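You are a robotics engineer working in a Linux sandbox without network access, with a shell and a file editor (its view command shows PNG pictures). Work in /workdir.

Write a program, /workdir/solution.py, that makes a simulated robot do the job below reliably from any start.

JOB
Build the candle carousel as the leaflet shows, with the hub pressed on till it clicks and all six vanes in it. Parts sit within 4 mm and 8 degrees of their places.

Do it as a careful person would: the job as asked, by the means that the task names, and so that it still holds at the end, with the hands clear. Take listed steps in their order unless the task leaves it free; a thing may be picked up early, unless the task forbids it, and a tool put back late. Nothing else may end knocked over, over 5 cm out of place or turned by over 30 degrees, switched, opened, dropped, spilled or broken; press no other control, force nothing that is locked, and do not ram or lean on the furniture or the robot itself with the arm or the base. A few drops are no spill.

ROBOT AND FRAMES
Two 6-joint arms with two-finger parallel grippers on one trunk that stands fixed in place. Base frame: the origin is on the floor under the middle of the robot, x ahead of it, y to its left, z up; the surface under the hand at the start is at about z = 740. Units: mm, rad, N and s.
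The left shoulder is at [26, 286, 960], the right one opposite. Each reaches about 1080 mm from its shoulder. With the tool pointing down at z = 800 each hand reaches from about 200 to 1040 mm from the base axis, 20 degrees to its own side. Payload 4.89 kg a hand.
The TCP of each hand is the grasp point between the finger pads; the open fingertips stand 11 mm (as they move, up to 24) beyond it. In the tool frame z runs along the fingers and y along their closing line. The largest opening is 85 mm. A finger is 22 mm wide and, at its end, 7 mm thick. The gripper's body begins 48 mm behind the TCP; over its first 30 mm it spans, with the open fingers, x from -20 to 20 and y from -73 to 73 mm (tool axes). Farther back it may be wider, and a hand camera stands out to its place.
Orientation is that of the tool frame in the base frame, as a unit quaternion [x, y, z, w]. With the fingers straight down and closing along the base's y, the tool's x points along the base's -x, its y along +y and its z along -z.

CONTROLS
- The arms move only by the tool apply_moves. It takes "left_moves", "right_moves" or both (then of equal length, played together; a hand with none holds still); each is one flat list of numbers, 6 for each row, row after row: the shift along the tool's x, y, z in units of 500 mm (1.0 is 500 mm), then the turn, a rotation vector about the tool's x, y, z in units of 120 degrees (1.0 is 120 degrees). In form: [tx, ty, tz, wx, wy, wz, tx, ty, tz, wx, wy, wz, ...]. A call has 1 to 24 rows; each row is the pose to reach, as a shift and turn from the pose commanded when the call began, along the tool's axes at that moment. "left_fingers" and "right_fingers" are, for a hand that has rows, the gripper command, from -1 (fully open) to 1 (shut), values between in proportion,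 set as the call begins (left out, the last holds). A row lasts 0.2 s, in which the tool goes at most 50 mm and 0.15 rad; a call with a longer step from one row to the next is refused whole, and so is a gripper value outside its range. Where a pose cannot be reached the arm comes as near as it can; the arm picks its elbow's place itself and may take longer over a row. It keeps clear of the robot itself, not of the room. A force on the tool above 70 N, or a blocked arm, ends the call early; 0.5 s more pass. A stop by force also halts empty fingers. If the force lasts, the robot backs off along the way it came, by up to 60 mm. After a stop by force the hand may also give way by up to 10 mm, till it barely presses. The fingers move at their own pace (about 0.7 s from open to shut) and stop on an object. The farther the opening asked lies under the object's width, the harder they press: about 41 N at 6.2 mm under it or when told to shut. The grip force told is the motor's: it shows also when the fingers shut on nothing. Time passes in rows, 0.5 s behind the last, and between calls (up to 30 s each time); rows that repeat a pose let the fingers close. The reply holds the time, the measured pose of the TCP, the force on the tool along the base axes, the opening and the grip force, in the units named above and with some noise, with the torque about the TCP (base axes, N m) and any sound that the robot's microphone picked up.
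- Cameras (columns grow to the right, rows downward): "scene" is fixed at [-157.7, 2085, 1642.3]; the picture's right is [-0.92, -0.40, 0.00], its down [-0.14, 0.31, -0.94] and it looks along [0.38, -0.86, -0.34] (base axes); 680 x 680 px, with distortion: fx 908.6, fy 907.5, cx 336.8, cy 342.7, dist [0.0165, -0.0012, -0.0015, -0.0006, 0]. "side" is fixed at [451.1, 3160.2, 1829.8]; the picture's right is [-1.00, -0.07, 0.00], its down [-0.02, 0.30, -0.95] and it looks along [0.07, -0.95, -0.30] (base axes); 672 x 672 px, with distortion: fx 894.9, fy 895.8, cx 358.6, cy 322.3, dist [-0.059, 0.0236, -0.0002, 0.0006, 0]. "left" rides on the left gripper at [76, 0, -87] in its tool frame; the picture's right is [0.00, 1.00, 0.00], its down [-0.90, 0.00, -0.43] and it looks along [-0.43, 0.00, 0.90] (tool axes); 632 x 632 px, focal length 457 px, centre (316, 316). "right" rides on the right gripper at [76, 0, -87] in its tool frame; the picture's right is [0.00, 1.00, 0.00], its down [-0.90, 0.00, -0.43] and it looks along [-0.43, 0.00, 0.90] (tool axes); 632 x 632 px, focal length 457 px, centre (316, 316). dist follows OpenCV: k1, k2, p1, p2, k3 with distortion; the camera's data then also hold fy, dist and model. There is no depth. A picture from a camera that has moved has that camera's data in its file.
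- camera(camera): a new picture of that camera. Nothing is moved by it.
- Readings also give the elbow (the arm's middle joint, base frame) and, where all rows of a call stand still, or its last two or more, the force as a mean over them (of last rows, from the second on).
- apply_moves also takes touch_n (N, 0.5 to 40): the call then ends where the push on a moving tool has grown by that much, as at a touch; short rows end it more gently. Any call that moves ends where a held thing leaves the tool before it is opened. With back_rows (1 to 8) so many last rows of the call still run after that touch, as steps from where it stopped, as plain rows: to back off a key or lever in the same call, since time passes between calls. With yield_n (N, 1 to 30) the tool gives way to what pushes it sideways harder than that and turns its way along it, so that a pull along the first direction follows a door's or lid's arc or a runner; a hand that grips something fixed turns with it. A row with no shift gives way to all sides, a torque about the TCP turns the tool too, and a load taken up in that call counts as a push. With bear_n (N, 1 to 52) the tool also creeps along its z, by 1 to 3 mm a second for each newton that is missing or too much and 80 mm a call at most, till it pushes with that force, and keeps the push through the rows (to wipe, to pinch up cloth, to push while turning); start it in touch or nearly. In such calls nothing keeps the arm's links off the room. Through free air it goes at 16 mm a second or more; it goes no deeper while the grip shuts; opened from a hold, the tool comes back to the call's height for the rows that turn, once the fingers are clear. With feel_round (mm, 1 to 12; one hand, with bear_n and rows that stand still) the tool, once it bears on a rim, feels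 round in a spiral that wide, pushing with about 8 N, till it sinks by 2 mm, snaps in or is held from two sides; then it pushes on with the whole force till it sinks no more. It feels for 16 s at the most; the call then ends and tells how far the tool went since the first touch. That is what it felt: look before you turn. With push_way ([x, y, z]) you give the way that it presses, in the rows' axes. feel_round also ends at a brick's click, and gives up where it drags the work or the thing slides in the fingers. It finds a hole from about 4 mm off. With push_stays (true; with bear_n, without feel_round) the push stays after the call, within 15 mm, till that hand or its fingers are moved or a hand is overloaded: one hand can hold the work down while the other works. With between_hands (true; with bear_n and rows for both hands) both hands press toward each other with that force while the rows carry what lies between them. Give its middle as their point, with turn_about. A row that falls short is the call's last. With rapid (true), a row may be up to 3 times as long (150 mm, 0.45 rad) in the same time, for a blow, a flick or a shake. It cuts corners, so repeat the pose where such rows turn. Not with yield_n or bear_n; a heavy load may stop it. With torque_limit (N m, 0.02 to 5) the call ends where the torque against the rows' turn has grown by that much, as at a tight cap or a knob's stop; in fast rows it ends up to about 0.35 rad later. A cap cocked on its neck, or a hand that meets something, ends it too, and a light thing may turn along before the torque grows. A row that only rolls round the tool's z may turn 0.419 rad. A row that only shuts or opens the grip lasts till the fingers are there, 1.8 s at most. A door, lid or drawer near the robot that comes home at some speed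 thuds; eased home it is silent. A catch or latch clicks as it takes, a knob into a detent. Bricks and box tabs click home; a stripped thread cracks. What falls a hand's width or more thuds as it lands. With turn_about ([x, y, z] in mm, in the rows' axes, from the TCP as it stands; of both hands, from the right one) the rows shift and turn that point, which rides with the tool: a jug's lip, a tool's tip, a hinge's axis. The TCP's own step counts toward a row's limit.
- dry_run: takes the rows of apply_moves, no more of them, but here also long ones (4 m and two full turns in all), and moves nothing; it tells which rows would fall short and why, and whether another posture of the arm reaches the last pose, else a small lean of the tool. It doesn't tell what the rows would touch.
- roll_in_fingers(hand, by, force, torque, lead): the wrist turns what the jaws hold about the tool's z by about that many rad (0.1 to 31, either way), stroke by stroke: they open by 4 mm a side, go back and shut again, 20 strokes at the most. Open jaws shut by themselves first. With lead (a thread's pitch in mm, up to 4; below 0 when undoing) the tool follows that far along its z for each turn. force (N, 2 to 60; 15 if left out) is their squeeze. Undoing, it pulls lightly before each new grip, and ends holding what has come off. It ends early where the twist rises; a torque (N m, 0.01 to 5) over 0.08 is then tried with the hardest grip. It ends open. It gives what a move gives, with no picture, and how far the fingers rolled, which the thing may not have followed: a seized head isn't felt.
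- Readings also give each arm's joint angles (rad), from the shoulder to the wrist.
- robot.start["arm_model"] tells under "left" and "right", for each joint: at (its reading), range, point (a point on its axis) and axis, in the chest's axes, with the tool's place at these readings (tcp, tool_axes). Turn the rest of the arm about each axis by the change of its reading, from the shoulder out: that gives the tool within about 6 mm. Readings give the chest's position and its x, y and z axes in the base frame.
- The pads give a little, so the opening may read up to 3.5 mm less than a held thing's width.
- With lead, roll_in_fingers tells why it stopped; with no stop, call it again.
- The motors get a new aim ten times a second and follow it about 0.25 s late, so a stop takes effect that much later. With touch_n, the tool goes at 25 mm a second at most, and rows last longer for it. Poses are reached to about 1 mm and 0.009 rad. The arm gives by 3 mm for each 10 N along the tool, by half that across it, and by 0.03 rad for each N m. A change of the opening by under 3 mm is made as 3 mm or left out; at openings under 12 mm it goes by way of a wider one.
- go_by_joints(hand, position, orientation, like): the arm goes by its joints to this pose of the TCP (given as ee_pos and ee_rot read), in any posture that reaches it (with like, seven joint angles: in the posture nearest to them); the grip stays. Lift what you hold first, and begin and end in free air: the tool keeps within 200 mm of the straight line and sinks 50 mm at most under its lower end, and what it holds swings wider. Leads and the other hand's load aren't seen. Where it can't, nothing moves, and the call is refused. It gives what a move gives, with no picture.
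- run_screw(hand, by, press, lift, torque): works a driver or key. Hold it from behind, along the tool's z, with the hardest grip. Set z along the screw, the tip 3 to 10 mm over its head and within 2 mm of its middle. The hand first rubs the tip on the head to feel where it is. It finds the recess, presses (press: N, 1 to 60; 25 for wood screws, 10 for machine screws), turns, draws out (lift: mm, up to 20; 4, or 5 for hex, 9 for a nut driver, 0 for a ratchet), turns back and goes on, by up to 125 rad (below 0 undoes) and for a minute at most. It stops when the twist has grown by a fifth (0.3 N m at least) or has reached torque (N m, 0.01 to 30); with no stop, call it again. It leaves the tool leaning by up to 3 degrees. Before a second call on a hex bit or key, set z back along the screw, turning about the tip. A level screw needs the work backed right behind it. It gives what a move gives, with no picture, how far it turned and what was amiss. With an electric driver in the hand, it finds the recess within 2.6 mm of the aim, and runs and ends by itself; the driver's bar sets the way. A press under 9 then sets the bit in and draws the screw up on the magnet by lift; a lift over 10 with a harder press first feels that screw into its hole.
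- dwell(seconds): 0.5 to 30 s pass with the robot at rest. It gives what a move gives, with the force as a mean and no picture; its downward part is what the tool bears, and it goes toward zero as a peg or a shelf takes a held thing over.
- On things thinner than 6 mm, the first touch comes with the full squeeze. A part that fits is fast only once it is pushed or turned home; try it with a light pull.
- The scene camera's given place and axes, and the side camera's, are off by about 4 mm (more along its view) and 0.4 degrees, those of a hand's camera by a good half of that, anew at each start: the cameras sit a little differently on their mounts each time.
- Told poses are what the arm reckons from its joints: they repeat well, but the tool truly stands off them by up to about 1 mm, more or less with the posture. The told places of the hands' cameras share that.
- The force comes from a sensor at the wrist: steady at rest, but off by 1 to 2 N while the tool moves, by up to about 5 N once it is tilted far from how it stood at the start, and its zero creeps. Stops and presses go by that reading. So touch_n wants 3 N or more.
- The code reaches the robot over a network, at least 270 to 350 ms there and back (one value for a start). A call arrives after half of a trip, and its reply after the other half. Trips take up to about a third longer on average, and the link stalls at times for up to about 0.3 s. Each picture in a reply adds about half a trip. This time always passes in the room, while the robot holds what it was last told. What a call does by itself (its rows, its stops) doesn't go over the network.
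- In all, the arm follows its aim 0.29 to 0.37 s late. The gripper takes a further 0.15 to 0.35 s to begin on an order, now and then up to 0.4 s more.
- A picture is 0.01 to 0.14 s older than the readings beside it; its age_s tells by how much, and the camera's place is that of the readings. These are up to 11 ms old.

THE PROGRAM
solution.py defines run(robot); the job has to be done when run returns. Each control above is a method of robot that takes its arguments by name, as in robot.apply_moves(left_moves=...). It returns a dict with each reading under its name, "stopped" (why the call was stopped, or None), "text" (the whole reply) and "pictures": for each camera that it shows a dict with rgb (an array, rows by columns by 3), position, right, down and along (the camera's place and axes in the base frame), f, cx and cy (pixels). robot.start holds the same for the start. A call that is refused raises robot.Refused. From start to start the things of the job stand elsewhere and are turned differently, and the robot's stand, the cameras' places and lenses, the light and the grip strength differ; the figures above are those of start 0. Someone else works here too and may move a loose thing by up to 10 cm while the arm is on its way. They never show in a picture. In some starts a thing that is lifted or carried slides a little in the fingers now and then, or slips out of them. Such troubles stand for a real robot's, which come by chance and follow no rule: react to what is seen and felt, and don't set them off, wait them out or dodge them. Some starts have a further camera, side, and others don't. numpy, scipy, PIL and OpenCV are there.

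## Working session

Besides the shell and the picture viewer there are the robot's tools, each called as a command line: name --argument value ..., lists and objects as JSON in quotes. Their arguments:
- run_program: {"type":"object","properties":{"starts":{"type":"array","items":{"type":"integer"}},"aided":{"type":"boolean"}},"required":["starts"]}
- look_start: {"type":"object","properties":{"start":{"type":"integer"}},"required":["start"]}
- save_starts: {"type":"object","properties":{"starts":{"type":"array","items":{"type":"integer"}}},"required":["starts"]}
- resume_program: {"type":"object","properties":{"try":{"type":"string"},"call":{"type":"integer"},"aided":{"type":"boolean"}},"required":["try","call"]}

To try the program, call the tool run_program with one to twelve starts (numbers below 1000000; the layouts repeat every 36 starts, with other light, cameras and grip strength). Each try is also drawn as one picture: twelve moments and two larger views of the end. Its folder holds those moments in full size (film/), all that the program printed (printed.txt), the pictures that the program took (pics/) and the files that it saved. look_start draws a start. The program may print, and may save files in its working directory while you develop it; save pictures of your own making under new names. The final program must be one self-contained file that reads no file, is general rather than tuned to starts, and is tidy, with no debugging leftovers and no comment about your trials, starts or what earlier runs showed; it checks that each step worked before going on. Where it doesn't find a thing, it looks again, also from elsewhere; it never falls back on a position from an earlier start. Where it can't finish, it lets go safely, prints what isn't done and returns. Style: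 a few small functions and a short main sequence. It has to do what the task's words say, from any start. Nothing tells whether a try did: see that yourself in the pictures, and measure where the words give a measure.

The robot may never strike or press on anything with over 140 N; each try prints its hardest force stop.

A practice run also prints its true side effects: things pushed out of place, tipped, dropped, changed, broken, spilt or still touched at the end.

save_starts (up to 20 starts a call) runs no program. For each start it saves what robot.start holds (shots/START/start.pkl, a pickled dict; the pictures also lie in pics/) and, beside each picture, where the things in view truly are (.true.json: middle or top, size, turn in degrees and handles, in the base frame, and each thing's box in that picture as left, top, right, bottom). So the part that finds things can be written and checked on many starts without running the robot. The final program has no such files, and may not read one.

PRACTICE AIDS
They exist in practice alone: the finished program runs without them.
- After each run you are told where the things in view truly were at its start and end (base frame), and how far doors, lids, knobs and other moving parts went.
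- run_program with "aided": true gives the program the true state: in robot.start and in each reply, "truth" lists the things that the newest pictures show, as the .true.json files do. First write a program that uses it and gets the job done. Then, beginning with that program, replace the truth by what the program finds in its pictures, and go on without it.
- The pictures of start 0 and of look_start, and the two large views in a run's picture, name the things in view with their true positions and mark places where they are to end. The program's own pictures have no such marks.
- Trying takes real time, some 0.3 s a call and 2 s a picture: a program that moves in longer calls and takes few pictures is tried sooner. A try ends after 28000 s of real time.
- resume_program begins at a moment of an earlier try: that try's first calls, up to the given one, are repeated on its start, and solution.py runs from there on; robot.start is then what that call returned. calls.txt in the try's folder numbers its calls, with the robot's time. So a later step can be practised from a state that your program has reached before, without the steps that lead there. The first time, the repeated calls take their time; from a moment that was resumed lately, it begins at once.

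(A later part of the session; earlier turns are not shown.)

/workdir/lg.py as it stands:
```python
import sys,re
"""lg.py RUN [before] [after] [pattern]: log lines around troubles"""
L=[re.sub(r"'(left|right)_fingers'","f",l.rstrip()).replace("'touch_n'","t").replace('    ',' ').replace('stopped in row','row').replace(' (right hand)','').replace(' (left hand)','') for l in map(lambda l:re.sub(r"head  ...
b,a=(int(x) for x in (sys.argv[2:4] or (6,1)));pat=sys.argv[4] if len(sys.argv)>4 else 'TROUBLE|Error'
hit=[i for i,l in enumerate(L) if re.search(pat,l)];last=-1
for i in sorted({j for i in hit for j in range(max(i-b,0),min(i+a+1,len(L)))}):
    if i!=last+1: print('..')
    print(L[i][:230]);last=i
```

run_program --starts '[72,37,38,39,40,78,48,54,55,57,58,59]'

```text
start 72: the program ran to its end; ended at 902 s after 459 calls; force stops 0; side effects: none; picture: runs/019_start72/film.png
truly, at the start (base frame, mm): carousel base middle [753.0, 7.0, 762.0], turned -106.0 degrees; carousel turntable middle [553.0, -218.0, 820.0], turned -154.0 degrees; wooden tree middle [582.0, -64.0, 772.0], turned -87.0 degrees; wooden tree middle [737.0, -420.0, 772.0], turned 161.0 degrees; wooden snowman middle [882.0, -416.0, 772.0], turned -96.0 degrees; turned post middle [899.0, -189.0, 819.0], turned -117.0 degrees; red candle middle [849.0, -163.0, 780.0], turned -117.0 degrees; turned post middle [873.0, -238.0, 819.0], turned -117.0 degrees; red candle middle [824.0, -212.0, 780.0], turned -117.0 degrees; turned post middle [848.0, -287.0, 819.0], turned -117.0 degrees; red candle middle [799.0, -261.0, 780.0], turned -117.0 degrees; turned post middle [823.0, -335.0, 819.0], turned -117.0 degrees; red candle middle [773.0, -310.0, 780.0], turned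 -117.0 degrees; cross yoke middle [776.0, 308.0, 746.0], turned -58.0 degrees; fan vane middle [527.0, 515.0, 751.0], turned -104.0 degrees; fan vane middle [618.0, 360.0, 765.0], turned 1.0 degrees
truly, at the end (base frame, mm): carousel base middle [753.0, 7.0, 762.0], turned -105.0 degrees; carousel turntable middle [753.0, 7.0, 843.0], turned -120.0 degrees; wooden tree middle [722.0, 25.0, 816.0], turned -86.0 degrees; wooden tree middle [753.0, -28.0, 816.0], turned -93.0 degrees; wooden snowman middle [784.0, 25.0, 817.0], turned -48.0 degrees; turned post middle [683.0, -32.0, 825.0], turned -108.0 degrees; red candle middle [731.0, -70.0, 804.0], turned -16.0 degrees; turned post middle [792.0, -63.0, 825.0], turned -107.0 degrees; red candle middle [675.0, 28.0, 804.0], turned -90.0 degrees; turned post middle [713.0, 76.0, 825.0], turned -92.0 degrees; red candle middle [829.0, -14.0, 804.0], turned -30.0 degrees; turned post middle [822.0, 46.0, 825.0], turned -93.0 degrees; red candle middle [774.0, 84.0, 804.0], turned 180.0 degrees; cross yoke middle [753.0, 7.0, 889.0], turned -60.0 degrees; fan vane middle [819.0, -14.0, 932.0], turned -18.0 degrees; fan vane middle [767.0, -61.0, 933.0], turned -78.0 degrees
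The carousel is built.
done 20 real 3538

start 37: the program ran to its end; ended at 936 s after 441 calls; force stops 0; side effects: none; picture: runs/019_start37/film.png
truly, at the start (base frame, mm): carousel base middle [817.0, -23.0, 762.0], turned 169.0 degrees; carousel turntable middle [717.0, -259.0, 820.0], turned 95.0 degrees; wooden tree middle [834.0, -195.0, 772.0], turned -61.0 degrees; wooden tree middle [693.0, -369.0, 772.0], turned 75.0 degrees; wooden snowman middle [674.0, -425.0, 772.0], turned 30.0 degrees; turned post middle [890.0, -292.0, 819.0], turned -95.0 degrees; red candle middle [834.0, -287.0, 780.0], turned -95.0 degrees; turned post middle [885.0, -347.0, 819.0], turned -95.0 degrees; red candle middle [829.0, -342.0, 780.0], turned -95.0 degrees; turned post middle [879.0, -402.0, 819.0], turned -95.0 degrees; red candle middle [824.0, -396.0, 780.0], turned -95.0 degrees; turned post middle [874.0, -456.0, 819.0], turned -95.0 degrees; red candle middle [818.0, -451.0, 780.0], turned -95.0 degrees; cross yoke middle [838.0, 265.0, 746.0], turned -2.0 degrees; fan vane middle [669.0, 345.0, 765.0], turned 0.0 degrees; fan vane middle [687.0, 475.0, 751.0], turned 53.0 degrees
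truly, at the end (base frame, mm): carousel base middle [817.0, -23.0, 762.0], turned 169.0 degrees; carousel turntable middle [817.0, -22.0, 843.0], turned 126.0 degrees; wooden tree middle [785.0, -8.0, 816.0], turned -69.0 degrees; wooden tree middle [821.0, -57.0, 816.0], turned 154.0 degrees; wooden snowman middle [847.0, -1.0, 817.0], turned 69.0 degrees; turned post middle [751.0, -67.0, 825.0], turned -72.0 degrees; red candle middle [738.0, -8.0, 804.0], turned -26.0 degrees; turned post middle [772.0, 43.0, 825.0], turned -71.0 degrees; red candle middle [802.0, -101.0, 804.0], turned -56.0 degrees; turned post middle [862.0, -88.0, 825.0], turned -72.0 degrees; red candle middle [832.0, 56.0, 804.0], turned -116.0 degrees; turned post middle [883.0, 23.0, 825.0], turned -56.0 degrees; red candle middle [895.0, -38.0, 804.0], turned -10.0 degrees; cross yoke middle [817.0, -22.0, 889.0], turned -56.0 degrees; fan vane middle [871.0, -66.0, 932.0], turned -39.0 degrees; fan vane middle [882.0, 2.0, 932.0], turned 21.0 degrees
The carousel is built.
done 20 real 3574

start 38: the program ran to its end; ended at 820 s after 432 calls; force stops 0; side effects: none; picture: runs/019_start38/film.png
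truly, at the start (base frame, mm): carousel base middle [751.0, 22.0, 762.0], turned -89.0 degrees; carousel turntable middle [625.0, -228.0, 835.0], turned 118.0 degrees; wooden tree middle [690.0, -455.0, 772.0], turned 9.0 degrees; wooden tree middle [683.0, -352.0, 772.0], turned 1.0 degrees; wooden snowman middle [581.0, -105.0, 772.0], turned 0.0 degrees; turned post middle [903.0, -157.0, 819.0], turned -101.0 degrees; red candle middle [848.0, -147.0, 780.0], turned -101.0 degrees; turned post middle [893.0, -211.0, 819.0], turned -101.0 degrees; red candle middle [838.0, -201.0, 780.0], turned -101.0 degrees; turned post middle [883.0, -265.0, 819.0], turned -101.0 degrees; red candle middle [828.0, -255.0, 780.0], turned -101.0 degrees; turned post middle [872.0, -319.0, 819.0], turned -101.0 degrees; red candle middle [817.0, -309.0, 780.0], turned -101.0 degrees; cross yoke middle [773.0, 283.0, 746.0], turned -72.0 degrees; fan vane middle [636.0, 432.0, 765.0], turned -3.0 degrees; fan vane middle [634.0, 386.0, 765.0], turned -3.0 degrees
truly, at the end (base frame, mm): carousel base middle [751.0, 22.0, 762.0], turned -89.0 degrees; carousel turntable middle [751.0, 22.0, 843.0], turned 122.0 degrees; wooden tree middle [752.0, -13.0, 816.0], turned 111.0 degrees; wooden tree middle [719.0, 39.0, 816.0], turned 3.0 degrees; wooden snowman middle [781.0, 42.0, 817.0], turned 24.0 degrees; turned post middle [695.0, -35.0, 825.0], turned -90.0 degrees; red candle middle [671.0, 21.0, 804.0], turned -14.0 degrees; turned post middle [694.0, 79.0, 825.0], turned -75.0 degrees; red candle middle [752.0, -58.0, 804.0], turned -44.0 degrees; turned post middle [808.0, -34.0, 825.0], turned -90.0 degrees; red candle middle [750.0, 102.0, 804.0], turned -116.0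 degrees; turned post middle [807.0, 79.0, 825.0], turned -76.0 degrees; cross yoke middle [751.0, 22.0, 889.0], turned -134.0 degrees; fan vane middle [714.0, 81.0, 932.0], turned 123.0 degrees; fan vane middle [820.0, 25.0, 932.0], turned 3.0 degrees; fan vane middle [788.0, -36.0, 932.0], turned -57.0 degrees
The carousel is built.
done 20 real 3252

start 39: the program ran to its end; ended at 995 s after 514 calls; force stops 0; side effects: none; picture: runs/019_start39/film.png
truly, at the start (base frame, mm): carousel base middle [689.0, 22.0, 762.0], turned -88.0 degrees; carousel turntable middle [456.0, -34.0, 827.0], turned -145.0 degrees; wooden tree middle [492.0, -345.0, 772.0], turned -65.0 degrees; wooden tree middle [559.0, -360.0, 772.0], turned -124.0 degrees; wooden snowman middle [557.0, -264.0, 772.0], turned -128.0 degrees; turned post middle [717.0, -169.0, 819.0], turned -72.0 degrees; red candle middle [663.0, -186.0, 780.0], turned -72.0 degrees; turned post middle [733.0, -221.0, 819.0], turned -72.0 degrees; red candle middle [680.0, -238.0, 780.0], turned -72.0 degrees; turned post middle [750.0, -274.0, 819.0], turned -72.0 degrees; red candle middle [696.0, -291.0, 780.0], turned -72.0 degrees; turned post middle [766.0, -326.0, 819.0], turned -72.0 degrees; red candle middle [713.0, -343.0, 780.0], turned -72.0 degrees; cross yoke middle [695.0, 280.0, 746.0], turned -45.0 degrees; fan vane middle [697.0, 552.0, 751.0], turned -42.0 degrees; fan vane middle [512.0, 555.0, 751.0], turned 53.0 degrees
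truly, at the end (base frame, mm): carousel base middle [689.0, 22.0, 762.0], turned -88.0 degrees; carousel turntable middle [690.0, 22.0, 843.0], turned -132.0 degrees; wooden tree middle [663.0, 46.0, 816.0], turned -30.0 degrees; wooden tree middle [683.0, -13.0, 816.0], turned -60.0 degrees; wooden snowman middle [724.0, 33.0, 817.0], turned -135.0 degrees; turned post middle [634.0, -36.0, 825.0], turned -59.0 degrees; red candle middle [609.0, 20.0, 804.0], turned -74.0 degrees; turned post middle [631.0, 77.0, 825.0], turned -44.0 degrees; red candle middle [692.0, -58.0, 804.0], turned 2.0 degrees; turned post middle [748.0, -33.0, 825.0], turned -58.0 degrees; red candle middle [687.0, 102.0, 804.0], turned -88.0 degrees; turned post middle [744.0, 81.0, 825.0], turned -43.0 degrees; red candle middle [770.0, 25.0, 804.0], turned -163.0 degrees; cross yoke middle [690.0, 22.0, 889.0], turned -43.0 degrees; fan vane middle [685.0, 91.0, 932.0], turned 94.0 degrees; fan vane middle [695.0, -47.0, 932.0], turned -86.0 degrees
The carousel is built.
done 20 real 4076

start 40: the program ran to its end; ended at 939 s after 475 calls; force stops 0; side effects: none; picture: runs/019_start40/film.png
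truly, at the start (base frame, mm): carousel base middle [770.0, 113.0, 762.0], turned -91.0 degrees; carousel turntable middle [575.0, -148.0, 835.0], turned -128.0 degrees; wooden tree middle [609.0, -338.0, 772.0], turned 129.0 degrees; wooden tree middle [830.0, -31.0, 772.0], turned -51.0 degrees; wooden snowman middle [694.0, -28.0, 772.0], turned 154.0 degrees; turned post middle [752.0, -123.0, 819.0], turned -71.0 degrees; red candle middle [699.0, -142.0, 780.0], turned -71.0 degrees; turned post middle [770.0, -175.0, 819.0], turned -71.0 degrees; red candle middle [717.0, -193.0, 780.0], turned -71.0 degrees; turned post middle [788.0, -227.0, 819.0], turned -71.0 degrees; red candle middle [736.0, -245.0, 780.0], turned -71.0 degrees; turned post middle [807.0, -279.0, 819.0], turned -71.0 degrees; red candle middle [754.0, -297.0, 780.0], turned -71.0 degrees; cross yoke middle [810.0, 376.0, 746.0], turned 174.0 degrees; fan vane middle [619.0, 495.0, 765.0], turned 0.0 degrees; fan vane middle [619.0, 449.0, 765.0], turned 0.0 degrees
truly, at the end (base frame, mm): carousel base middle [769.0, 113.0, 762.0], turned -91.0 degrees; carousel turntable middle [770.0, 113.0, 843.0], turned -105.0 degrees; wooden tree middle [736.0, 122.0, 816.0], turned 157.0 degrees; wooden tree middle [779.0, 79.0, 816.0], turned 22.0 degrees; wooden snowman middle [795.0, 139.0, 817.0], turned -143.0 degrees; turned post middle [712.0, 57.0, 825.0], turned -45.0 degrees; red candle middle [689.0, 114.0, 804.0], turned -61.0 degrees; turned post middle [714.0, 171.0, 825.0], turned -45.0 degrees; red candle middle [768.0, 33.0, 804.0], turned -32.0 degrees; turned post middle [825.0, 56.0, 825.0], turned -46.0 degrees; red candle middle [771.0, 193.0, 804.0], turned -76.0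 degrees; turned post middle [827.0, 169.0, 825.0], turned -62.0 degrees; cross yoke middle [770.0, 113.0, 889.0], turned 134.0 degrees; fan vane middle [711.0, 150.0, 932.0], turned 148.0 degrees; fan vane middle [767.0, 44.0, 932.0], turned -92.0 degrees; fan vane middle [831.0, 145.0, 933.0], turned 28.0 degrees
The carousel is built.
done 20 real 3702

start 78: the program ran to its end; ended at 926 s after 477 calls; force stops 0; side effects: none; picture: runs/019_start78/film.png
truly, at the start (base frame, mm): carousel base middle [688.0, -89.0, 762.0], turned -113.0 degrees; carousel turntable middle [464.0, -149.0, 827.0], turned -78.0 degrees; wooden tree middle [591.0, -304.0, 772.0], turned 59.0 degrees; wooden tree middle [663.0, -529.0, 772.0], turned -53.0 degrees; wooden snowman middle [491.0, -459.0, 772.0], turned -28.0 degrees; turned post middle [744.0, -290.0, 819.0], turned -90.0 degrees; red candle middle [688.0, -290.0, 780.0], turned -90.0 degrees; turned post middle [744.0, -345.0, 819.0], turned -90.0 degrees; red candle middle [688.0, -345.0, 780.0], turned -90.0 degrees; turned post middle [744.0, -400.0, 819.0], turned -90.0 degrees; red candle middle [688.0, -400.0, 780.0], turned -90.0 degrees; turned post middle [744.0, -455.0, 819.0], turned -90.0 degrees; red candle middle [688.0, -455.0, 780.0], turned -90.0 degrees; cross yoke middle [714.0, 188.0, 746.0], turned 18.0 degrees; fan vane middle [586.0, 424.0, 751.0], turned -10.0 degrees; fan vane middle [416.0, 357.0, 751.0], turned 53.0 degrees
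truly, at the end (base frame, mm): carousel base middle [688.0, -89.0, 762.0], turned -113.0 degrees; carousel turntable middle [688.0, -89.0, 843.0], turned -53.0 degrees; wooden tree middle [684.0, -54.0, 816.0], turned 40.0 degrees; wooden tree middle [660.0, -110.0, 816.0], turned -16.0 degrees; wooden snowman middle [721.0, -103.0, 817.0], turned -18.0 degrees; turned post middle [614.0, -119.0, 825.0], turned -69.0 degrees; turned post middle [718.0, -162.0, 825.0], turned -84.0 degrees; red candle middle [614.0, -57.0, 804.0], turned -68.0 degrees; turned post middle [657.0, -15.0, 825.0], turned -53.0 degrees; red candle middle [761.0, -120.0, 804.0], turned 67.0 degrees; turned post middle [761.0, -58.0, 825.0], turned -55.0 degrees; red candle middle [718.0, -15.0, 804.0], turned -113.0 degrees; cross yoke middle [688.0, -89.0, 889.0], turned 22.0 degrees; fan vane middle [757.0, -98.0, 932.0], turned -8.0 degrees; fan vane middle [619.0, -79.0, 932.0], turned 172.0 degrees; fan vane middle [714.0, -153.0, 933.0], turned -68.0 degrees
Trying again: the vane has to be moved into the open first
The carousel is built.
done 20 real 3539

start 48: the program ran to its end; ended at 971 s after 521 calls; force stops 0; side effects: none; picture: runs/019_start48/film.png
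truly, at the start (base frame, mm): carousel base middle [750.0, -10.0, 762.0], turned -90.0 degrees; carousel turntable middle [567.0, -202.0, 835.0], turned -92.0 degrees; wooden tree middle [705.0, -510.0, 772.0], turned -13.0 degrees; wooden tree middle [824.0, -496.0, 772.0], turned 88.0 degrees; wooden snowman middle [905.0, -44.0, 772.0], turned 113.0 degrees; turned post middle [780.0, -212.0, 819.0], turned -78.0 degrees; red candle middle [726.0, -224.0, 780.0], turned -78.0 degrees; turned post middle [792.0, -266.0, 819.0], turned -78.0 degrees; red candle middle [737.0, -277.0, 780.0], turned -78.0 degrees; turned post middle [803.0, -320.0, 819.0], turned -78.0 degrees; red candle middle [748.0, -331.0, 780.0], turned -78.0 degrees; turned post middle [815.0, -373.0, 819.0], turned -78.0 degrees; red candle middle [760.0, -385.0, 780.0], turned -78.0 degrees; cross yoke middle [827.0, 238.0, 746.0], turned 108.0 degrees; fan vane middle [580.0, 504.0, 751.0], turned 72.0 degrees; fan vane middle [608.0, 321.0, 765.0], turned -2.0 degrees
truly, at the end (base frame, mm): carousel base middle [750.0, -10.0, 762.0], turned -90.0 degrees; carousel turntable middle [750.0, -10.0, 843.0], turned -89.0 degrees; wooden tree middle [715.0, -10.0, 816.0], turned 15.0 degrees; wooden tree middle [768.0, -40.0, 816.0], turned -168.0 degrees; wooden snowman middle [768.0, 21.0, 817.0], turned 59.0 degrees; turned post middle [694.0, -67.0, 825.0], turned -59.0 degrees; red candle middle [670.0, -10.0, 804.0], turned -15.0 degrees; turned post middle [693.0, 47.0, 825.0], turned -45.0 degrees; red candle middle [750.0, -90.0, 804.0], turned -60.0 degrees; turned post middle [806.0, -67.0, 825.0], turned -59.0 degrees; red candle middle [750.0, 70.0, 804.0], turned -105.0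 degrees; turned post middle [807.0, 46.0, 825.0], turned -45.0 degrees; red candle middle [830.0, -10.0, 804.0], turned -105.0 degrees; cross yoke middle [751.0, -10.0, 889.0], turned 45.0 degrees; fan vane middle [773.0, 56.0, 932.0], turned 71.0 degrees; fan vane middle [818.0, 4.0, 932.0], turned 11.0 degrees
Trying again: the vane has to be moved into the open first
The carousel is built.
done 20 real 3871

start 54: the program ran to its end; ended at 850 s after 423 calls; force stops 0; side effects: none; picture: runs/019_start54/film.png
truly, at the start (base frame, mm): carousel base middle [676.0, -25.0, 762.0], turned -93.0 degrees; carousel turntable middle [498.0, -239.0, 835.0], turned -109.0 degrees; wooden tree middle [526.0, -454.0, 772.0], turned -27.0 degrees; wooden tree middle [543.0, -360.0, 772.0], turned 15.0 degrees; wooden snowman middle [741.0, -501.0, 772.0], turned 83.0 degrees; turned post middle [763.0, -215.0, 819.0], turned -77.0 degrees; red candle middle [708.0, -227.0, 780.0], turned -77.0 degrees; turned post middle [775.0, -268.0, 819.0], turned -77.0 degrees; red candle middle [720.0, -280.0, 780.0], turned -77.0 degrees; turned post middle [787.0, -322.0, 819.0], turned -77.0 degrees; red candle middle [732.0, -334.0, 780.0], turned -77.0 degrees; turned post middle [799.0, -375.0, 819.0], turned -77.0 degrees; red candle middle [744.0, -388.0, 780.0], turned -77.0 degrees; cross yoke middle [695.0, 230.0, 746.0], turned -45.0 degrees; fan vane middle [503.0, 395.0, 765.0], turned 1.0 degrees; fan vane middle [504.0, 349.0, 765.0], turned 1.0 degrees
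truly, at the end (base frame, mm): carousel base middle [676.0, -25.0, 762.0], turned -93.0 degrees; carousel turntable middle [677.0, -25.0, 843.0], turned -93.0 degrees; wooden tree middle [642.0, -23.0, 816.0], turned -17.0 degrees; wooden tree middle [693.0, -56.0, 816.0], turned 131.0 degrees; wooden snowman middle [696.0, 5.0, 817.0], turned 174.0 degrees; turned post middle [616.0, -79.0, 825.0], turned -48.0 degrees; red candle middle [596.0, -21.0, 804.0], turned -18.0 degrees; turned post middle [623.0, 34.0, 825.0], turned -49.0 degrees; red candle middle [672.0, -105.0, 804.0], turned -63.0 degrees; turned post middle [729.0, -85.0, 825.0], turned -64.0 degrees; red candle middle [681.0, 55.0, 804.0], turned -108.0 degrees; turned post middle [736.0, 28.0, 825.0], turned -49.0 degrees; red candle middle [756.0, -30.0, 804.0], turned -108.0 degrees; cross yoke middle [676.0, -25.0, 889.0], turned -48.0 degrees; fan vane middle [652.0, 40.0, 932.0], turned 111.0 degrees; fan vane middle [608.0, -14.0, 933.0], turned 171.0 degrees
The carousel is built.
done 20 real 3431

start 55: the program ran to its end; ended at 896 s after 464 calls; force stops 0; side effects: cc vane is still touched; picture: runs/019_start55/film.png
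truly, at the start (base frame, mm): carousel base middle [800.0, 40.0, 762.0], turned -90.0 degrees; carousel turntable middle [681.0, -469.0, 827.0], turned -101.0 degrees; wooden tree middle [615.0, -265.0, 772.0], turned 14.0 degrees; wooden tree middle [948.0, -188.0, 772.0], turned 97.0 degrees; wooden snowman middle [950.0, -84.0, 772.0], turned -143.0 degrees; turned post middle [865.0, -194.0, 819.0], turned -89.0 degrees; red candle middle [809.0, -194.0, 780.0], turned -89.0 degrees; turned post middle [866.0, -249.0, 819.0], turned -89.0 degrees; red candle middle [810.0, -249.0, 780.0], turned -89.0 degrees; turned post middle [866.0, -304.0, 819.0], turned -89.0 degrees; red candle middle [810.0, -304.0, 780.0], turned -89.0 degrees; turned post middle [867.0, -359.0, 819.0], turned -89.0 degrees; red candle middle [811.0, -359.0, 780.0], turned -89.0 degrees; cross yoke middle [845.0, 280.0, 746.0], turned -45.0 degrees; fan vane middle [666.0, 499.0, 751.0], turned 14.0 degrees; fan vane middle [695.0, 366.0, 765.0], turned -6.0 degrees
truly, at the end (base frame, mm): carousel base middle [800.0, 40.0, 762.0], turned -90.0 degrees; carousel turntable middle [800.0, 40.0, 843.0], turned -62.0 degrees; wooden tree middle [830.0, 21.0, 816.0], turned -61.0 degrees; wooden tree middle [769.0, 24.0, 816.0], turned 32.0 degrees; wooden snowman middle [802.0, 76.0, 817.0], turned 163.0 degrees; turned post middle [744.0, -16.0, 825.0], turned -77.0 degrees; red candle middle [720.0, 40.0, 804.0], turned -29.0 degrees; turned post middle [744.0, 96.0, 825.0], turned -61.0 degrees; red candle middle [800.0, -40.0, 804.0], turned -88.0 degrees; turned post middle [857.0, -17.0, 825.0], turned -72.0 degrees; red candle middle [800.0, 120.0, 804.0], turned -135.0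 degrees; turned post middle [857.0, 96.0, 825.0], turned -62.0 degrees; cross yoke middle [800.0, 40.0, 889.0], turned -135.0 degrees; fan vane middle [731.0, 44.0, 933.0], turned 177.0 degrees; fan vane middle [451.0, 561.0, 1072.0], turned 0.0 degrees; fan vane middle [769.0, 102.0, 932.0], turned 117.0 degrees
Trying again: the vane does not show in the fingers
Trying again: the vane slipped out of the fingers
Trying again: the vane sticks in its slot
Trying again: the vane did not go into its place
Trying again: row 4 steps farther than a row can; nothing moved
Trying again: row 6 steps farther than a row can; nothing moved
Trying again: row 6 steps farther than a row can; nothing moved
Trying again: row 6 steps farther than a row can; nothing moved
Trying again: row 6 steps farther than a row can; nothing moved
Trying again: row 6 steps farther than a row can; nothing moved
Not in place: vane, vane
done 18 real 3530

start 57: the program ran to its end; ended at 953 s after 467 calls; force stops 0; side effects: none; picture: runs/019_start57/film.png
truly, at the start (base frame, mm): carousel base middle [758.0, -126.0, 762.0], turned -88.0 degrees; carousel turntable middle [533.0, -306.0, 820.0], turned -15.0 degrees; wooden tree middle [696.0, -550.0, 772.0], turned 82.0 degrees; wooden tree middle [881.0, -419.0, 772.0], turned -21.0 degrees; wooden snowman middle [837.0, -348.0, 772.0], turned -11.0 degrees; turned post middle [755.0, -298.0, 819.0], turned -93.0 degrees; red candle middle [699.0, -295.0, 780.0], turned -93.0 degrees; turned post middle [752.0, -353.0, 819.0], turned -93.0 degrees; red candle middle [696.0, -350.0, 780.0], turned -93.0 degrees; turned post middle [750.0, -408.0, 819.0], turned -93.0 degrees; red candle middle [694.0, -405.0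, 780.0], turned -93.0 degrees; turned post middle [747.0, -463.0, 819.0], turned -93.0 degrees; red candle middle [691.0, -460.0, 780.0], turned -93.0 degrees; cross yoke middle [801.0, 114.0, 746.0], turned 84.0 degrees; fan vane middle [732.0, 294.0, 751.0], turned 66.0 degrees; fan vane middle [606.0, 442.0, 751.0], turned 85.0 degrees
truly, at the end (base frame, mm): carousel base middle [758.0, -126.0, 762.0], turned -88.0 degrees; carousel turntable middle [758.0, -126.0, 843.0], turned 2.0 degrees; wooden tree middle [727.0, -110.0, 816.0], turned 72.0 degrees; wooden tree middle [760.0, -161.0, 816.0], turned 87.0 degrees; wooden snowman middle [789.0, -107.0, 817.0], turned 4.0 degrees; turned post middle [704.0, -184.0, 825.0], turned -89.0 degrees; red candle middle [678.0, -128.0, 804.0], turned -28.0 degrees; turned post middle [700.0, -72.0, 825.0], turned -74.0 degrees; red candle middle [761.0, -206.0, 804.0], turned -28.0 degrees; turned post middle [817.0, -181.0, 825.0], turned -72.0 degrees; red candle middle [756.0, -46.0, 804.0], turned -89.0 degrees; turned post middle [813.0, -68.0, 825.0], turned -60.0 degrees; cross yoke middle [759.0, -126.0, 889.0], turned 47.0 degrees; fan vane middle [825.0, -106.0, 932.0], turned 17.0 degrees; fan vane middle [743.0, -194.0, 932.0], turned -103.0 degrees; fan vane middle [692.0, -146.0, 932.0], turned -163.0 degrees
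Trying again: the vane did not go into its place
The carousel is built.
done 20 real 3736

start 58: the program ran to its end; ended at 956 s after 514 calls; force stops 0; side effects: none; picture: runs/019_start58/film.png
truly, at the start (base frame, mm): carousel base middle [743.0, 16.0, 762.0], turned -86.0 degrees; carousel turntable middle [545.0, -22.0, 827.0], turned -8.0 degrees; wooden tree middle [513.0, -288.0, 772.0], turned 87.0 degrees; wooden tree middle [623.0, -272.0, 772.0], turned -69.0 degrees; wooden snowman middle [499.0, -215.0, 772.0], turned -168.0 degrees; turned post middle [808.0, -152.0, 819.0], turned -77.0 degrees; red candle middle [753.0, -164.0, 780.0], turned -77.0 degrees; turned post middle [821.0, -205.0, 819.0], turned -77.0 degrees; red candle middle [766.0, -218.0, 780.0], turned -77.0 degrees; turned post middle [833.0, -259.0, 819.0], turned -77.0 degrees; red candle middle [779.0, -272.0, 780.0], turned -77.0 degrees; turned post middle [846.0, -312.0, 819.0], turned -77.0 degrees; red candle middle [791.0, -325.0, 780.0], turned -77.0 degrees; cross yoke middle [755.0, 291.0, 746.0], turned -27.0 degrees; fan vane middle [535.0, 532.0, 751.0], turned -146.0 degrees; fan vane middle [569.0, 399.0, 765.0], turned 0.0 degrees
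truly, at the end (base frame, mm): carousel base middle [743.0, 17.0, 762.0], turned -86.0 degrees; carousel turntable middle [743.0, 17.0, 843.0], turned -11.0 degrees; wooden tree middle [717.0, 41.0, 816.0], turned 106.0 degrees; wooden tree middle [736.0, -18.0, 816.0], turned 22.0 degrees; wooden snowman middle [778.0, 28.0, 817.0], turned -175.0 degrees; turned post middle [690.0, -44.0, 825.0], turned -72.0 degrees; red candle middle [663.0, 11.0, 804.0], turned -24.0 degrees; turned post middle [682.0, 69.0, 825.0], turned -43.0 degrees; red candle middle [748.0, -63.0, 804.0], turned 3.0 degrees; turned post middle [803.0, -36.0, 825.0], turned -53.0 degrees; red candle middle [737.0, 97.0, 804.0], turned -88.0 degrees; turned post middle [795.0, 77.0, 825.0], turned -58.0 degrees; red candle middle [822.0, 23.0, 804.0], turned -162.0 degrees; cross yoke middle [743.0, 16.0, 889.0], turned -41.0 degrees; fan vane middle [681.0, 47.0, 932.0], turned 154.0 degrees; fan vane middle [686.0, -22.0, 932.0], turned -146.0 degrees
Trying again: the tree slipped out of the fingers
The carousel is built.
done 20 real 3839

start 59: the program ran to its end; ended at 739 s after 376 calls; force stops 0; side effects: cc vane is still touched; picture: runs/019_start59/film.png
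truly, at the start (base frame, mm): carousel base middle [800.0, -60.0, 762.0], turned -90.0 degrees; carousel turntable middle [607.0, -148.0, 827.0], turned -66.0 degrees; wooden tree middle [716.0, -513.0, 772.0], turned -120.0 degrees; wooden tree middle [957.0, -126.0, 772.0], turned -131.0 degrees; wooden snowman middle [588.0, -272.0, 772.0], turned 36.0 degrees; turned post middle [854.0, -308.0, 819.0], turned -92.0 degrees; red candle middle [798.0, -306.0, 780.0], turned -92.0 degrees; turned post middle [852.0, -363.0, 819.0], turned -92.0 degrees; red candle middle [796.0, -361.0, 780.0], turned -92.0 degrees; turned post middle [851.0, -418.0, 819.0], turned -92.0 degrees; red candle middle [795.0, -416.0, 780.0], turned -92.0 degrees; turned post middle [849.0, -473.0, 819.0], turned -92.0 degrees; red candle middle [793.0, -471.0, 780.0], turned -92.0 degrees; cross yoke middle [853.0, 182.0, 746.0], turned -31.0 degrees; fan vane middle [665.0, 460.0, 751.0], turned 44.0 degrees; fan vane middle [669.0, 299.0, 765.0], turned 0.0 degrees
truly, at the end (base frame, mm): carousel base middle [800.0, -60.0, 762.0], turned -90.0 degrees; carousel turntable middle [800.0, -60.0, 843.0], turned -61.0 degrees; wooden tree middle [769.0, -77.0, 816.0], turned -91.0 degrees; wooden tree middle [801.0, -25.0, 816.0], turned 143.0 degrees; wooden snowman middle [831.0, -79.0, 817.0], turned 23.0 degrees; turned post middle [744.0, -117.0, 825.0], turned -75.0 degrees; red candle middle [720.0, -60.0, 804.0], turned -31.0 degrees; turned post middle [744.0, -4.0, 825.0], turned -76.0 degrees; red candle middle [800.0, -140.0, 804.0], turned -75.0 degrees; turned post middle [856.0, -117.0, 825.0], turned -60.0 degrees; red candle middle [800.0, 20.0, 804.0], turned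 -135.0 degrees; turned post middle [857.0, -4.0, 825.0], turned -60.0 degrees; red candle middle [879.0, -61.0, 804.0], turned -105.0 degrees; cross yoke middle [801.0, -61.0, 889.0], turned -45.0 degrees; fan vane middle [798.0, -130.0, 933.0], turned -91.0 degrees; fan vane middle [669.0, 299.0, 765.0], turned 0.0 degrees
Trying again: the vane did not go into its place
Trying again: row 8 steps farther than a row can; nothing moved
Trying again: row 8 steps farther than a row can; nothing moved
Trying again: row 8 steps farther than a row can; nothing moved
Trying again: row 8 steps farther than a row can; nothing moved
Trying again: row 8 steps farther than a row can; nothing moved
Trying again: row 8 steps farther than a row can; nothing moved
Not in place: vane, vane
done 18 real 3080
```

```bash
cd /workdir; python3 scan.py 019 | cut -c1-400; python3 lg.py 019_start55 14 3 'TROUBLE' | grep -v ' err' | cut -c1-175
```

```text
37 vanex3#184 F@258(-1.4 0.0 28.6)
38 treex3#31 F@274(-2.5 0.4 27.4)
39 treex3#31 vanex4#172 vanex5#242 #176vane0.43(d2,16) F@279(-2.2 1.1 25.5)
40 treex3#21 treex3#45 vanex3#186 F@300(-2.2 1.4 25.8)
48 treex3#21 vanex7#159 vanex3#253 F@277(-1.5 1.2 25.7)
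54 vanex3#145 F@256(-1.8 -0.6 24.0)
55 vanex3#168 #153vane0.05 #154vane0.04 F@264(-0.9 2.4 27.2)
57 F@256(-1.9 0.3 25.6)
58 treex3#21 treex3#47 vanex3#175 vanex3#208 @97STOP heard: thud | stopped in row 6 (right ha F@324(0.3 -1.2 26.2)
59 F@257(-2.2 -1.8 26.9)
72 treex3#21 vanex3#172 F@280(-0.6 -1.4 24.8)
78 #168vane0.59(d6,0) F@272(-1.9 -1.4 21.2)
turntable [(1, 12)] [754.1 754.7 755.8]
snowman [(1, 11), (2, 1)] [783.5 784.3 785.5]
tree [(1, 16), (3, 8)] [784.1  784.95 786.5 ]
candle [(1, 47), (2, 1)] [768.5 770.  771.2]
post [(1, 48)] [753.  754.4 755.7]
yoke [(1, 12)] [882.2 882.5 882.8]
hub [(1, 12)] [914.6  915.35 916.3 ]
vane [(1, 24), (2, 33), (3, 8), (4, 1), (5, 1), (7, 1)] [929.2  931.05 933.  ]
..
[266 506s] plan vane (578.9 63.5 746.7 -79.9 -4.8 -21.2) 1.8s right w8 (-0 -24 -12 180 81 -90) cost 6.1; left w12 (18 0 31 180 0 180) cost 2.8;
[267 514s] mv l 24  (419.0 558.4 1099.9) F(0.8 0.5 0.1) gap 60.0
[268 515s] mv l 1  (420.1 560.1 1099.9) F(0.6 0.2 0.3) gap 60.0
[269 521s] mv r 24 {f: 0.48} (570.6 50.1 828.0) F(-0.7 0.8 0.7) gap 22.1
[270 522s] mv r 2 {f: 0.48} (571.2 48.5 827.9) F(-0.7 1.2 1.1) gap 22.1
[271 522s]   fit#152 vane 0.77  d (0.8 -0.6 -0.5 -1.2 0.1 -0.0) at (579.7 62.8 746.0 -81.1 -5.1 -21.1)
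[272 526s] mv r 3 {t: 5} (573.2 49.7 767.2) F(-0.2 1.1 1.1) gap 22.1
[273 528s] mv r 1 {f: 1.0} (573.3 49.7 767.4) F(-0.2 0.7 1.3) gap 7.9
[274 530s] mv r 3  (572.6 50.0 826.9) F(-0.2 0.5 -0.2) gap 7.9
[275 530s] TROUBLE the vane does not show in the fingers
[275 530s]   fit#153 vane 0.05 LOW d (0.0 0.0 0.0 -0.0 0.0 -0.0) at (579.7 62.7 805.9 -81.1 -5.4 -21.1)
[276 530s] TROUBLE the vane does not show in the fingers
[276 530s]   fit#154 vane 0.04 LOW d (-0.0 -0.0 0.0 0.0 0.0 0.0) at (579.8 62.8 805.8 -81.1 -5.4 -21.1)
[276 530s] plan vane (573.7 1.1 746.5 -81.0 -5.0 -60.0) 0.0s NONE
[276 530s] plan vane (573.7 1.1 746.5 -81.0 -5.0 -60.0) 2.6s right w27 (-7 -23 -1 -90 0 0) cost 4.5; left w12 (23 0 28 180 -15 180) cost 3.4;
[277 535s] mv r 11  (572.8 49.9 832.9) F(-0.4 0.0 0.5) gap 0.0 STOP row 1: the held thing left the tool; the commanded pose is now the measured one
[278 537s] dwell   {'seconds': 1}
[278 537s] TROUBLE the vane slipped out of the fingers
[279 539s] mv lr 7  (419.9 560.3 1099.9) F(0.5 0.0 0.2) gap 60.0
[280 543s] mv lr 13 {f: -1.0, f: -1.0} (502.7 127.6 1085.0) F(0.5 0.9 0.0) gap 85.2
[283 547s] mv lr 9 {f: -1.0, f: -1.0} (503.1 427.5 1085.1) F(0.5 0.2 0.2) gap 85.2
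..
[396 781s] mv l 15 {f: 0.39} (649.6 234.4 854.3) F(0.8 0.5 1.3) gap 25.9
[397 781s]   fit#201 vane 0.57  d (0.3 0.0 -0.1 -0.3 -0.1 0.4) at (631.8 232.1 762.1 -6.1 -0.7 -5.1)
[398 785s] mv l 3 {t: 5} (650.0 229.9 793.6) F(0.7 0.6 0.5) gap 25.9
[399 787s] mv l 1 {f: 1.0} (650.0 229.9 793.6) F(0.8 0.7 1.0) gap 12.0
[400 789s] mv l 3  (650.4 230.2 853.4) F(0.5 0.3 -2.4) gap 12.0
[402 792s] mv l 2 {t: 6} (651.2 229.9 807.9) F(0.3 1.3 0.1) gap 12.0 STOP row 2: touch
[403 794s] mv l 1 {f: 0.39} (651.2 230.0 808.3) F(0.2 1.1 0.5) gap 25.9
[404 795s] mv l 2  (650.4 230.7 868.7) F(0.4 0.9 -0.1) gap 25.9
[404 795s] TROUBLE the vane sticks in its slot
[405 797s] mv lr 6  (650.0 230.1 1084.6) F(-0.1 0.8 0.1) gap 25.9
[406 801s] mv lr 12 {f: -1.0, f: -1.0} (528.9 167.9 1084.5) F(0.3 0.8 0.9) gap 85.2
[409 804s] mv lr 9 {f: -1.0, f: -1.0} (527.2 467.5 1085.2) F(0.6 0.9 0.9) gap 85.2
..
[441 859s]   fit#210 hub 0.70  d (0.0 -0.2 0.0 0.0 0.2 0.0) at (799.2 39.6 914.0 -0.3 0.3 -3.0)
[441 859s]   fit#211 vane 0.59  d (0.3 0.0 -1.5 -0.3 1.6 0.1) at (789.8 58.2 930.5 0.1 1.7 117.1)
[441 859s] == install ('vane',)
[441 859s] plan vane (643.3 366.9 762.0 -5.8 -1.0 -4.0) 0.3s left w12 (18 0 31 180 0 180) cost 3.1; left w12 (18 0 31 180 0 180) cost 7.0;
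[442 865s] mv l 21 {f: 0.39} (661.4 369.0 853.4) F(0.5 0.9 0.9) gap 25.9
[443 865s]   fit#212 vane 0.64  d (0.2 0.1 -0.1 -0.4 0.3 0.3) at (643.5 366.7 762.1 -6.2 -0.7 -3.7)
[444 869s] mv l 3 {t: 5} (662.3 364.7 793.6) F(0.3 1.0 1.0) gap 25.9
[445 871s] mv l 1 {f: 1.0} (662.3 364.7 793.6) F(0.4 0.7 1.2) gap 12.0
[446 873s] mv l 4  (662.0 364.5 853.5) F(0.5 0.6 -0.2) gap 12.0
[447 873s]   fit#213 vane 0.54  d (0.6 -0.3 0.6 -1.5 -1.9 0.0) at (643.6 366.0 821.0 1.6 -1.8 -4.0)
[447 873s] TROUBLE the vane did not go into its place
[448 873s]   fit#214 vane 0.57  d (0.0 0.0 0.0 -0.4 -0.1 -0.4) at (643.6 366.0 820.9 1.9 -1.8 -3.7)
[449 880s] mv l 24  (582.9 -289.2 991.2) F(0.5 0.7 0.5) gap 12.0
[450 880s]   fit#215 vane 0.62  d (0.0 -0.1 0.0 -0.1 0.2 0.4) at (564.7 -287.5 958.7 2.0 -1.9 -4.1)
```

```bash
cd /workdir && ls && wc -l src/*.py && cat opt.json && grep -E '!!!|FAIL|LONG|LIMIT|TIGHT|NOWAY' v/sim_a.txt | head -40; tail -5 v/sim_a.txt
```

```text
__pycache__
build.sh
cal005.npy
calib0.py
dev.py
dev_solution.py
dims.py
ed.py
explib.py
fits.py
ins.py
lg.py
mont.py
montage.py
nud.py
opt.json
pics
rect.py
runs
scan.py
shots
solution.py
src
st.py
start0
t_colour.py
t_conf.py
t_dbg.py
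t_drop.py
t_fig.py
t_find.py
t_free.py
t_hub.py
t_lab.py
t_leaf.py
t_models.py
t_off.py
t_plan.py
t_ray.py
t_route.py
t_seated.py
t_show.py
t_sim.py
t_tmp.py
t_top.py
t_two.py
v
wrap.py
   78 src/a_geom.py
  205 src/b_shapes.py
  229 src/c_vision.py
  208 src/d_search.py
  148 src/e_robot.py
  277 src/f_plan.py
  368 src/g_work.py
 1513 total
{"troubles":9}
vane 2 OK start49/state339.pkl stance 4 [567. 212. 752. 124.   0. -18.] base [630. -48.] r 244 gap 15 TIGHT(- 3 10) TIGHT(vane 2 10)
vane 18 OK start45/state422.pkl stance 0 [546. 243. 746. -81.  -5. -64.] base [508.  71.] r 142 gap 8 SETDOWN TIGHT(vane 8 -1)
vane 19 FAIL start51/state366.pkl stance 2 [ 642.  196.  753.  -44.    8. -140.] base [700.  25.] r 167 gap 26 no way was found to fe
vane 21 FAIL start47/state332.pkl stance 5 [633. 123. 753. 163.   0. 107.] base [703.  20.] r 172 gap 11 SETDOWN no way was found to fe
1 [817. -21.] 19s cpu 600s H27:2> vaR15:3 H27:5> vaR15:3 H8:6> vaR-15:5 H27:2> vaR0:4 vaL0:9 LIMIT-3 LIMIT-3 vaL-15:8
10 [854.  56.] 29s cpu 556s H8:6> vaR15:4 vaL0:5 vaL0:7 vaL-15:6 vaL-15:9 vaL-15:12 LIMIT-3 LIMIT-3
11 [704.  21.] 43s cpu 570s H27:2> vaR15:3 H8:6> vaR0:2 H8:6> vaR0:5 vaL0:3 vaL0:5 !!! no way was found to fetch a vane (1 left)
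19 [800.  38.] 20s cpu 584s H8:6> vaL0:3 H27:1> vaR15:4 H8:6> vaR15:6 vaL0:6 vaL0:8 LIMIT-4 LIMIT-4 vaL-15:7
30 [780. -66.] 50s cpu 525s H27:2> vaR15:3 H8:6> vaR0:2 vaR0:3 vaL0:7 vaL-15:8 !!! no way was found to fetch a vane (1 left)
31 [728. -47.] 17s cpu 561s H8:6> vaR0:1 H27:2> vaR15:3 H8:6> vaR0:3 vaR0:4 vaL0:5 vaL0:6
32 [700.  -7.] 24s cpu 599s H8:6> vaL0:1 H27:1> vaR15:3 H27:2> vaR15:4 vaL0:4 vaL0:5 vaR0:6
33 [ 707. -146.] 23s cpu 590s H27:2> vaR15:2 H8:6> vaR0:2 H8:6> vaR0:3 H8:7> vaR0:5 vaR0:5 vaL0:6
34 [773. -61.] 29s cpu 579s H8:6> vaR0:2 H8:6> vaR0:2 vaR0:3 vaR0:5 vaL-15:8 TURN30r:5 vaL0:7
35 [699.  85.] 21s cpu 627s H8:6> vaR0:2 H27:1> vaR15:3 H27:2> vaR15:6 vaL0:3 vaL0:5 vaL0:6
```

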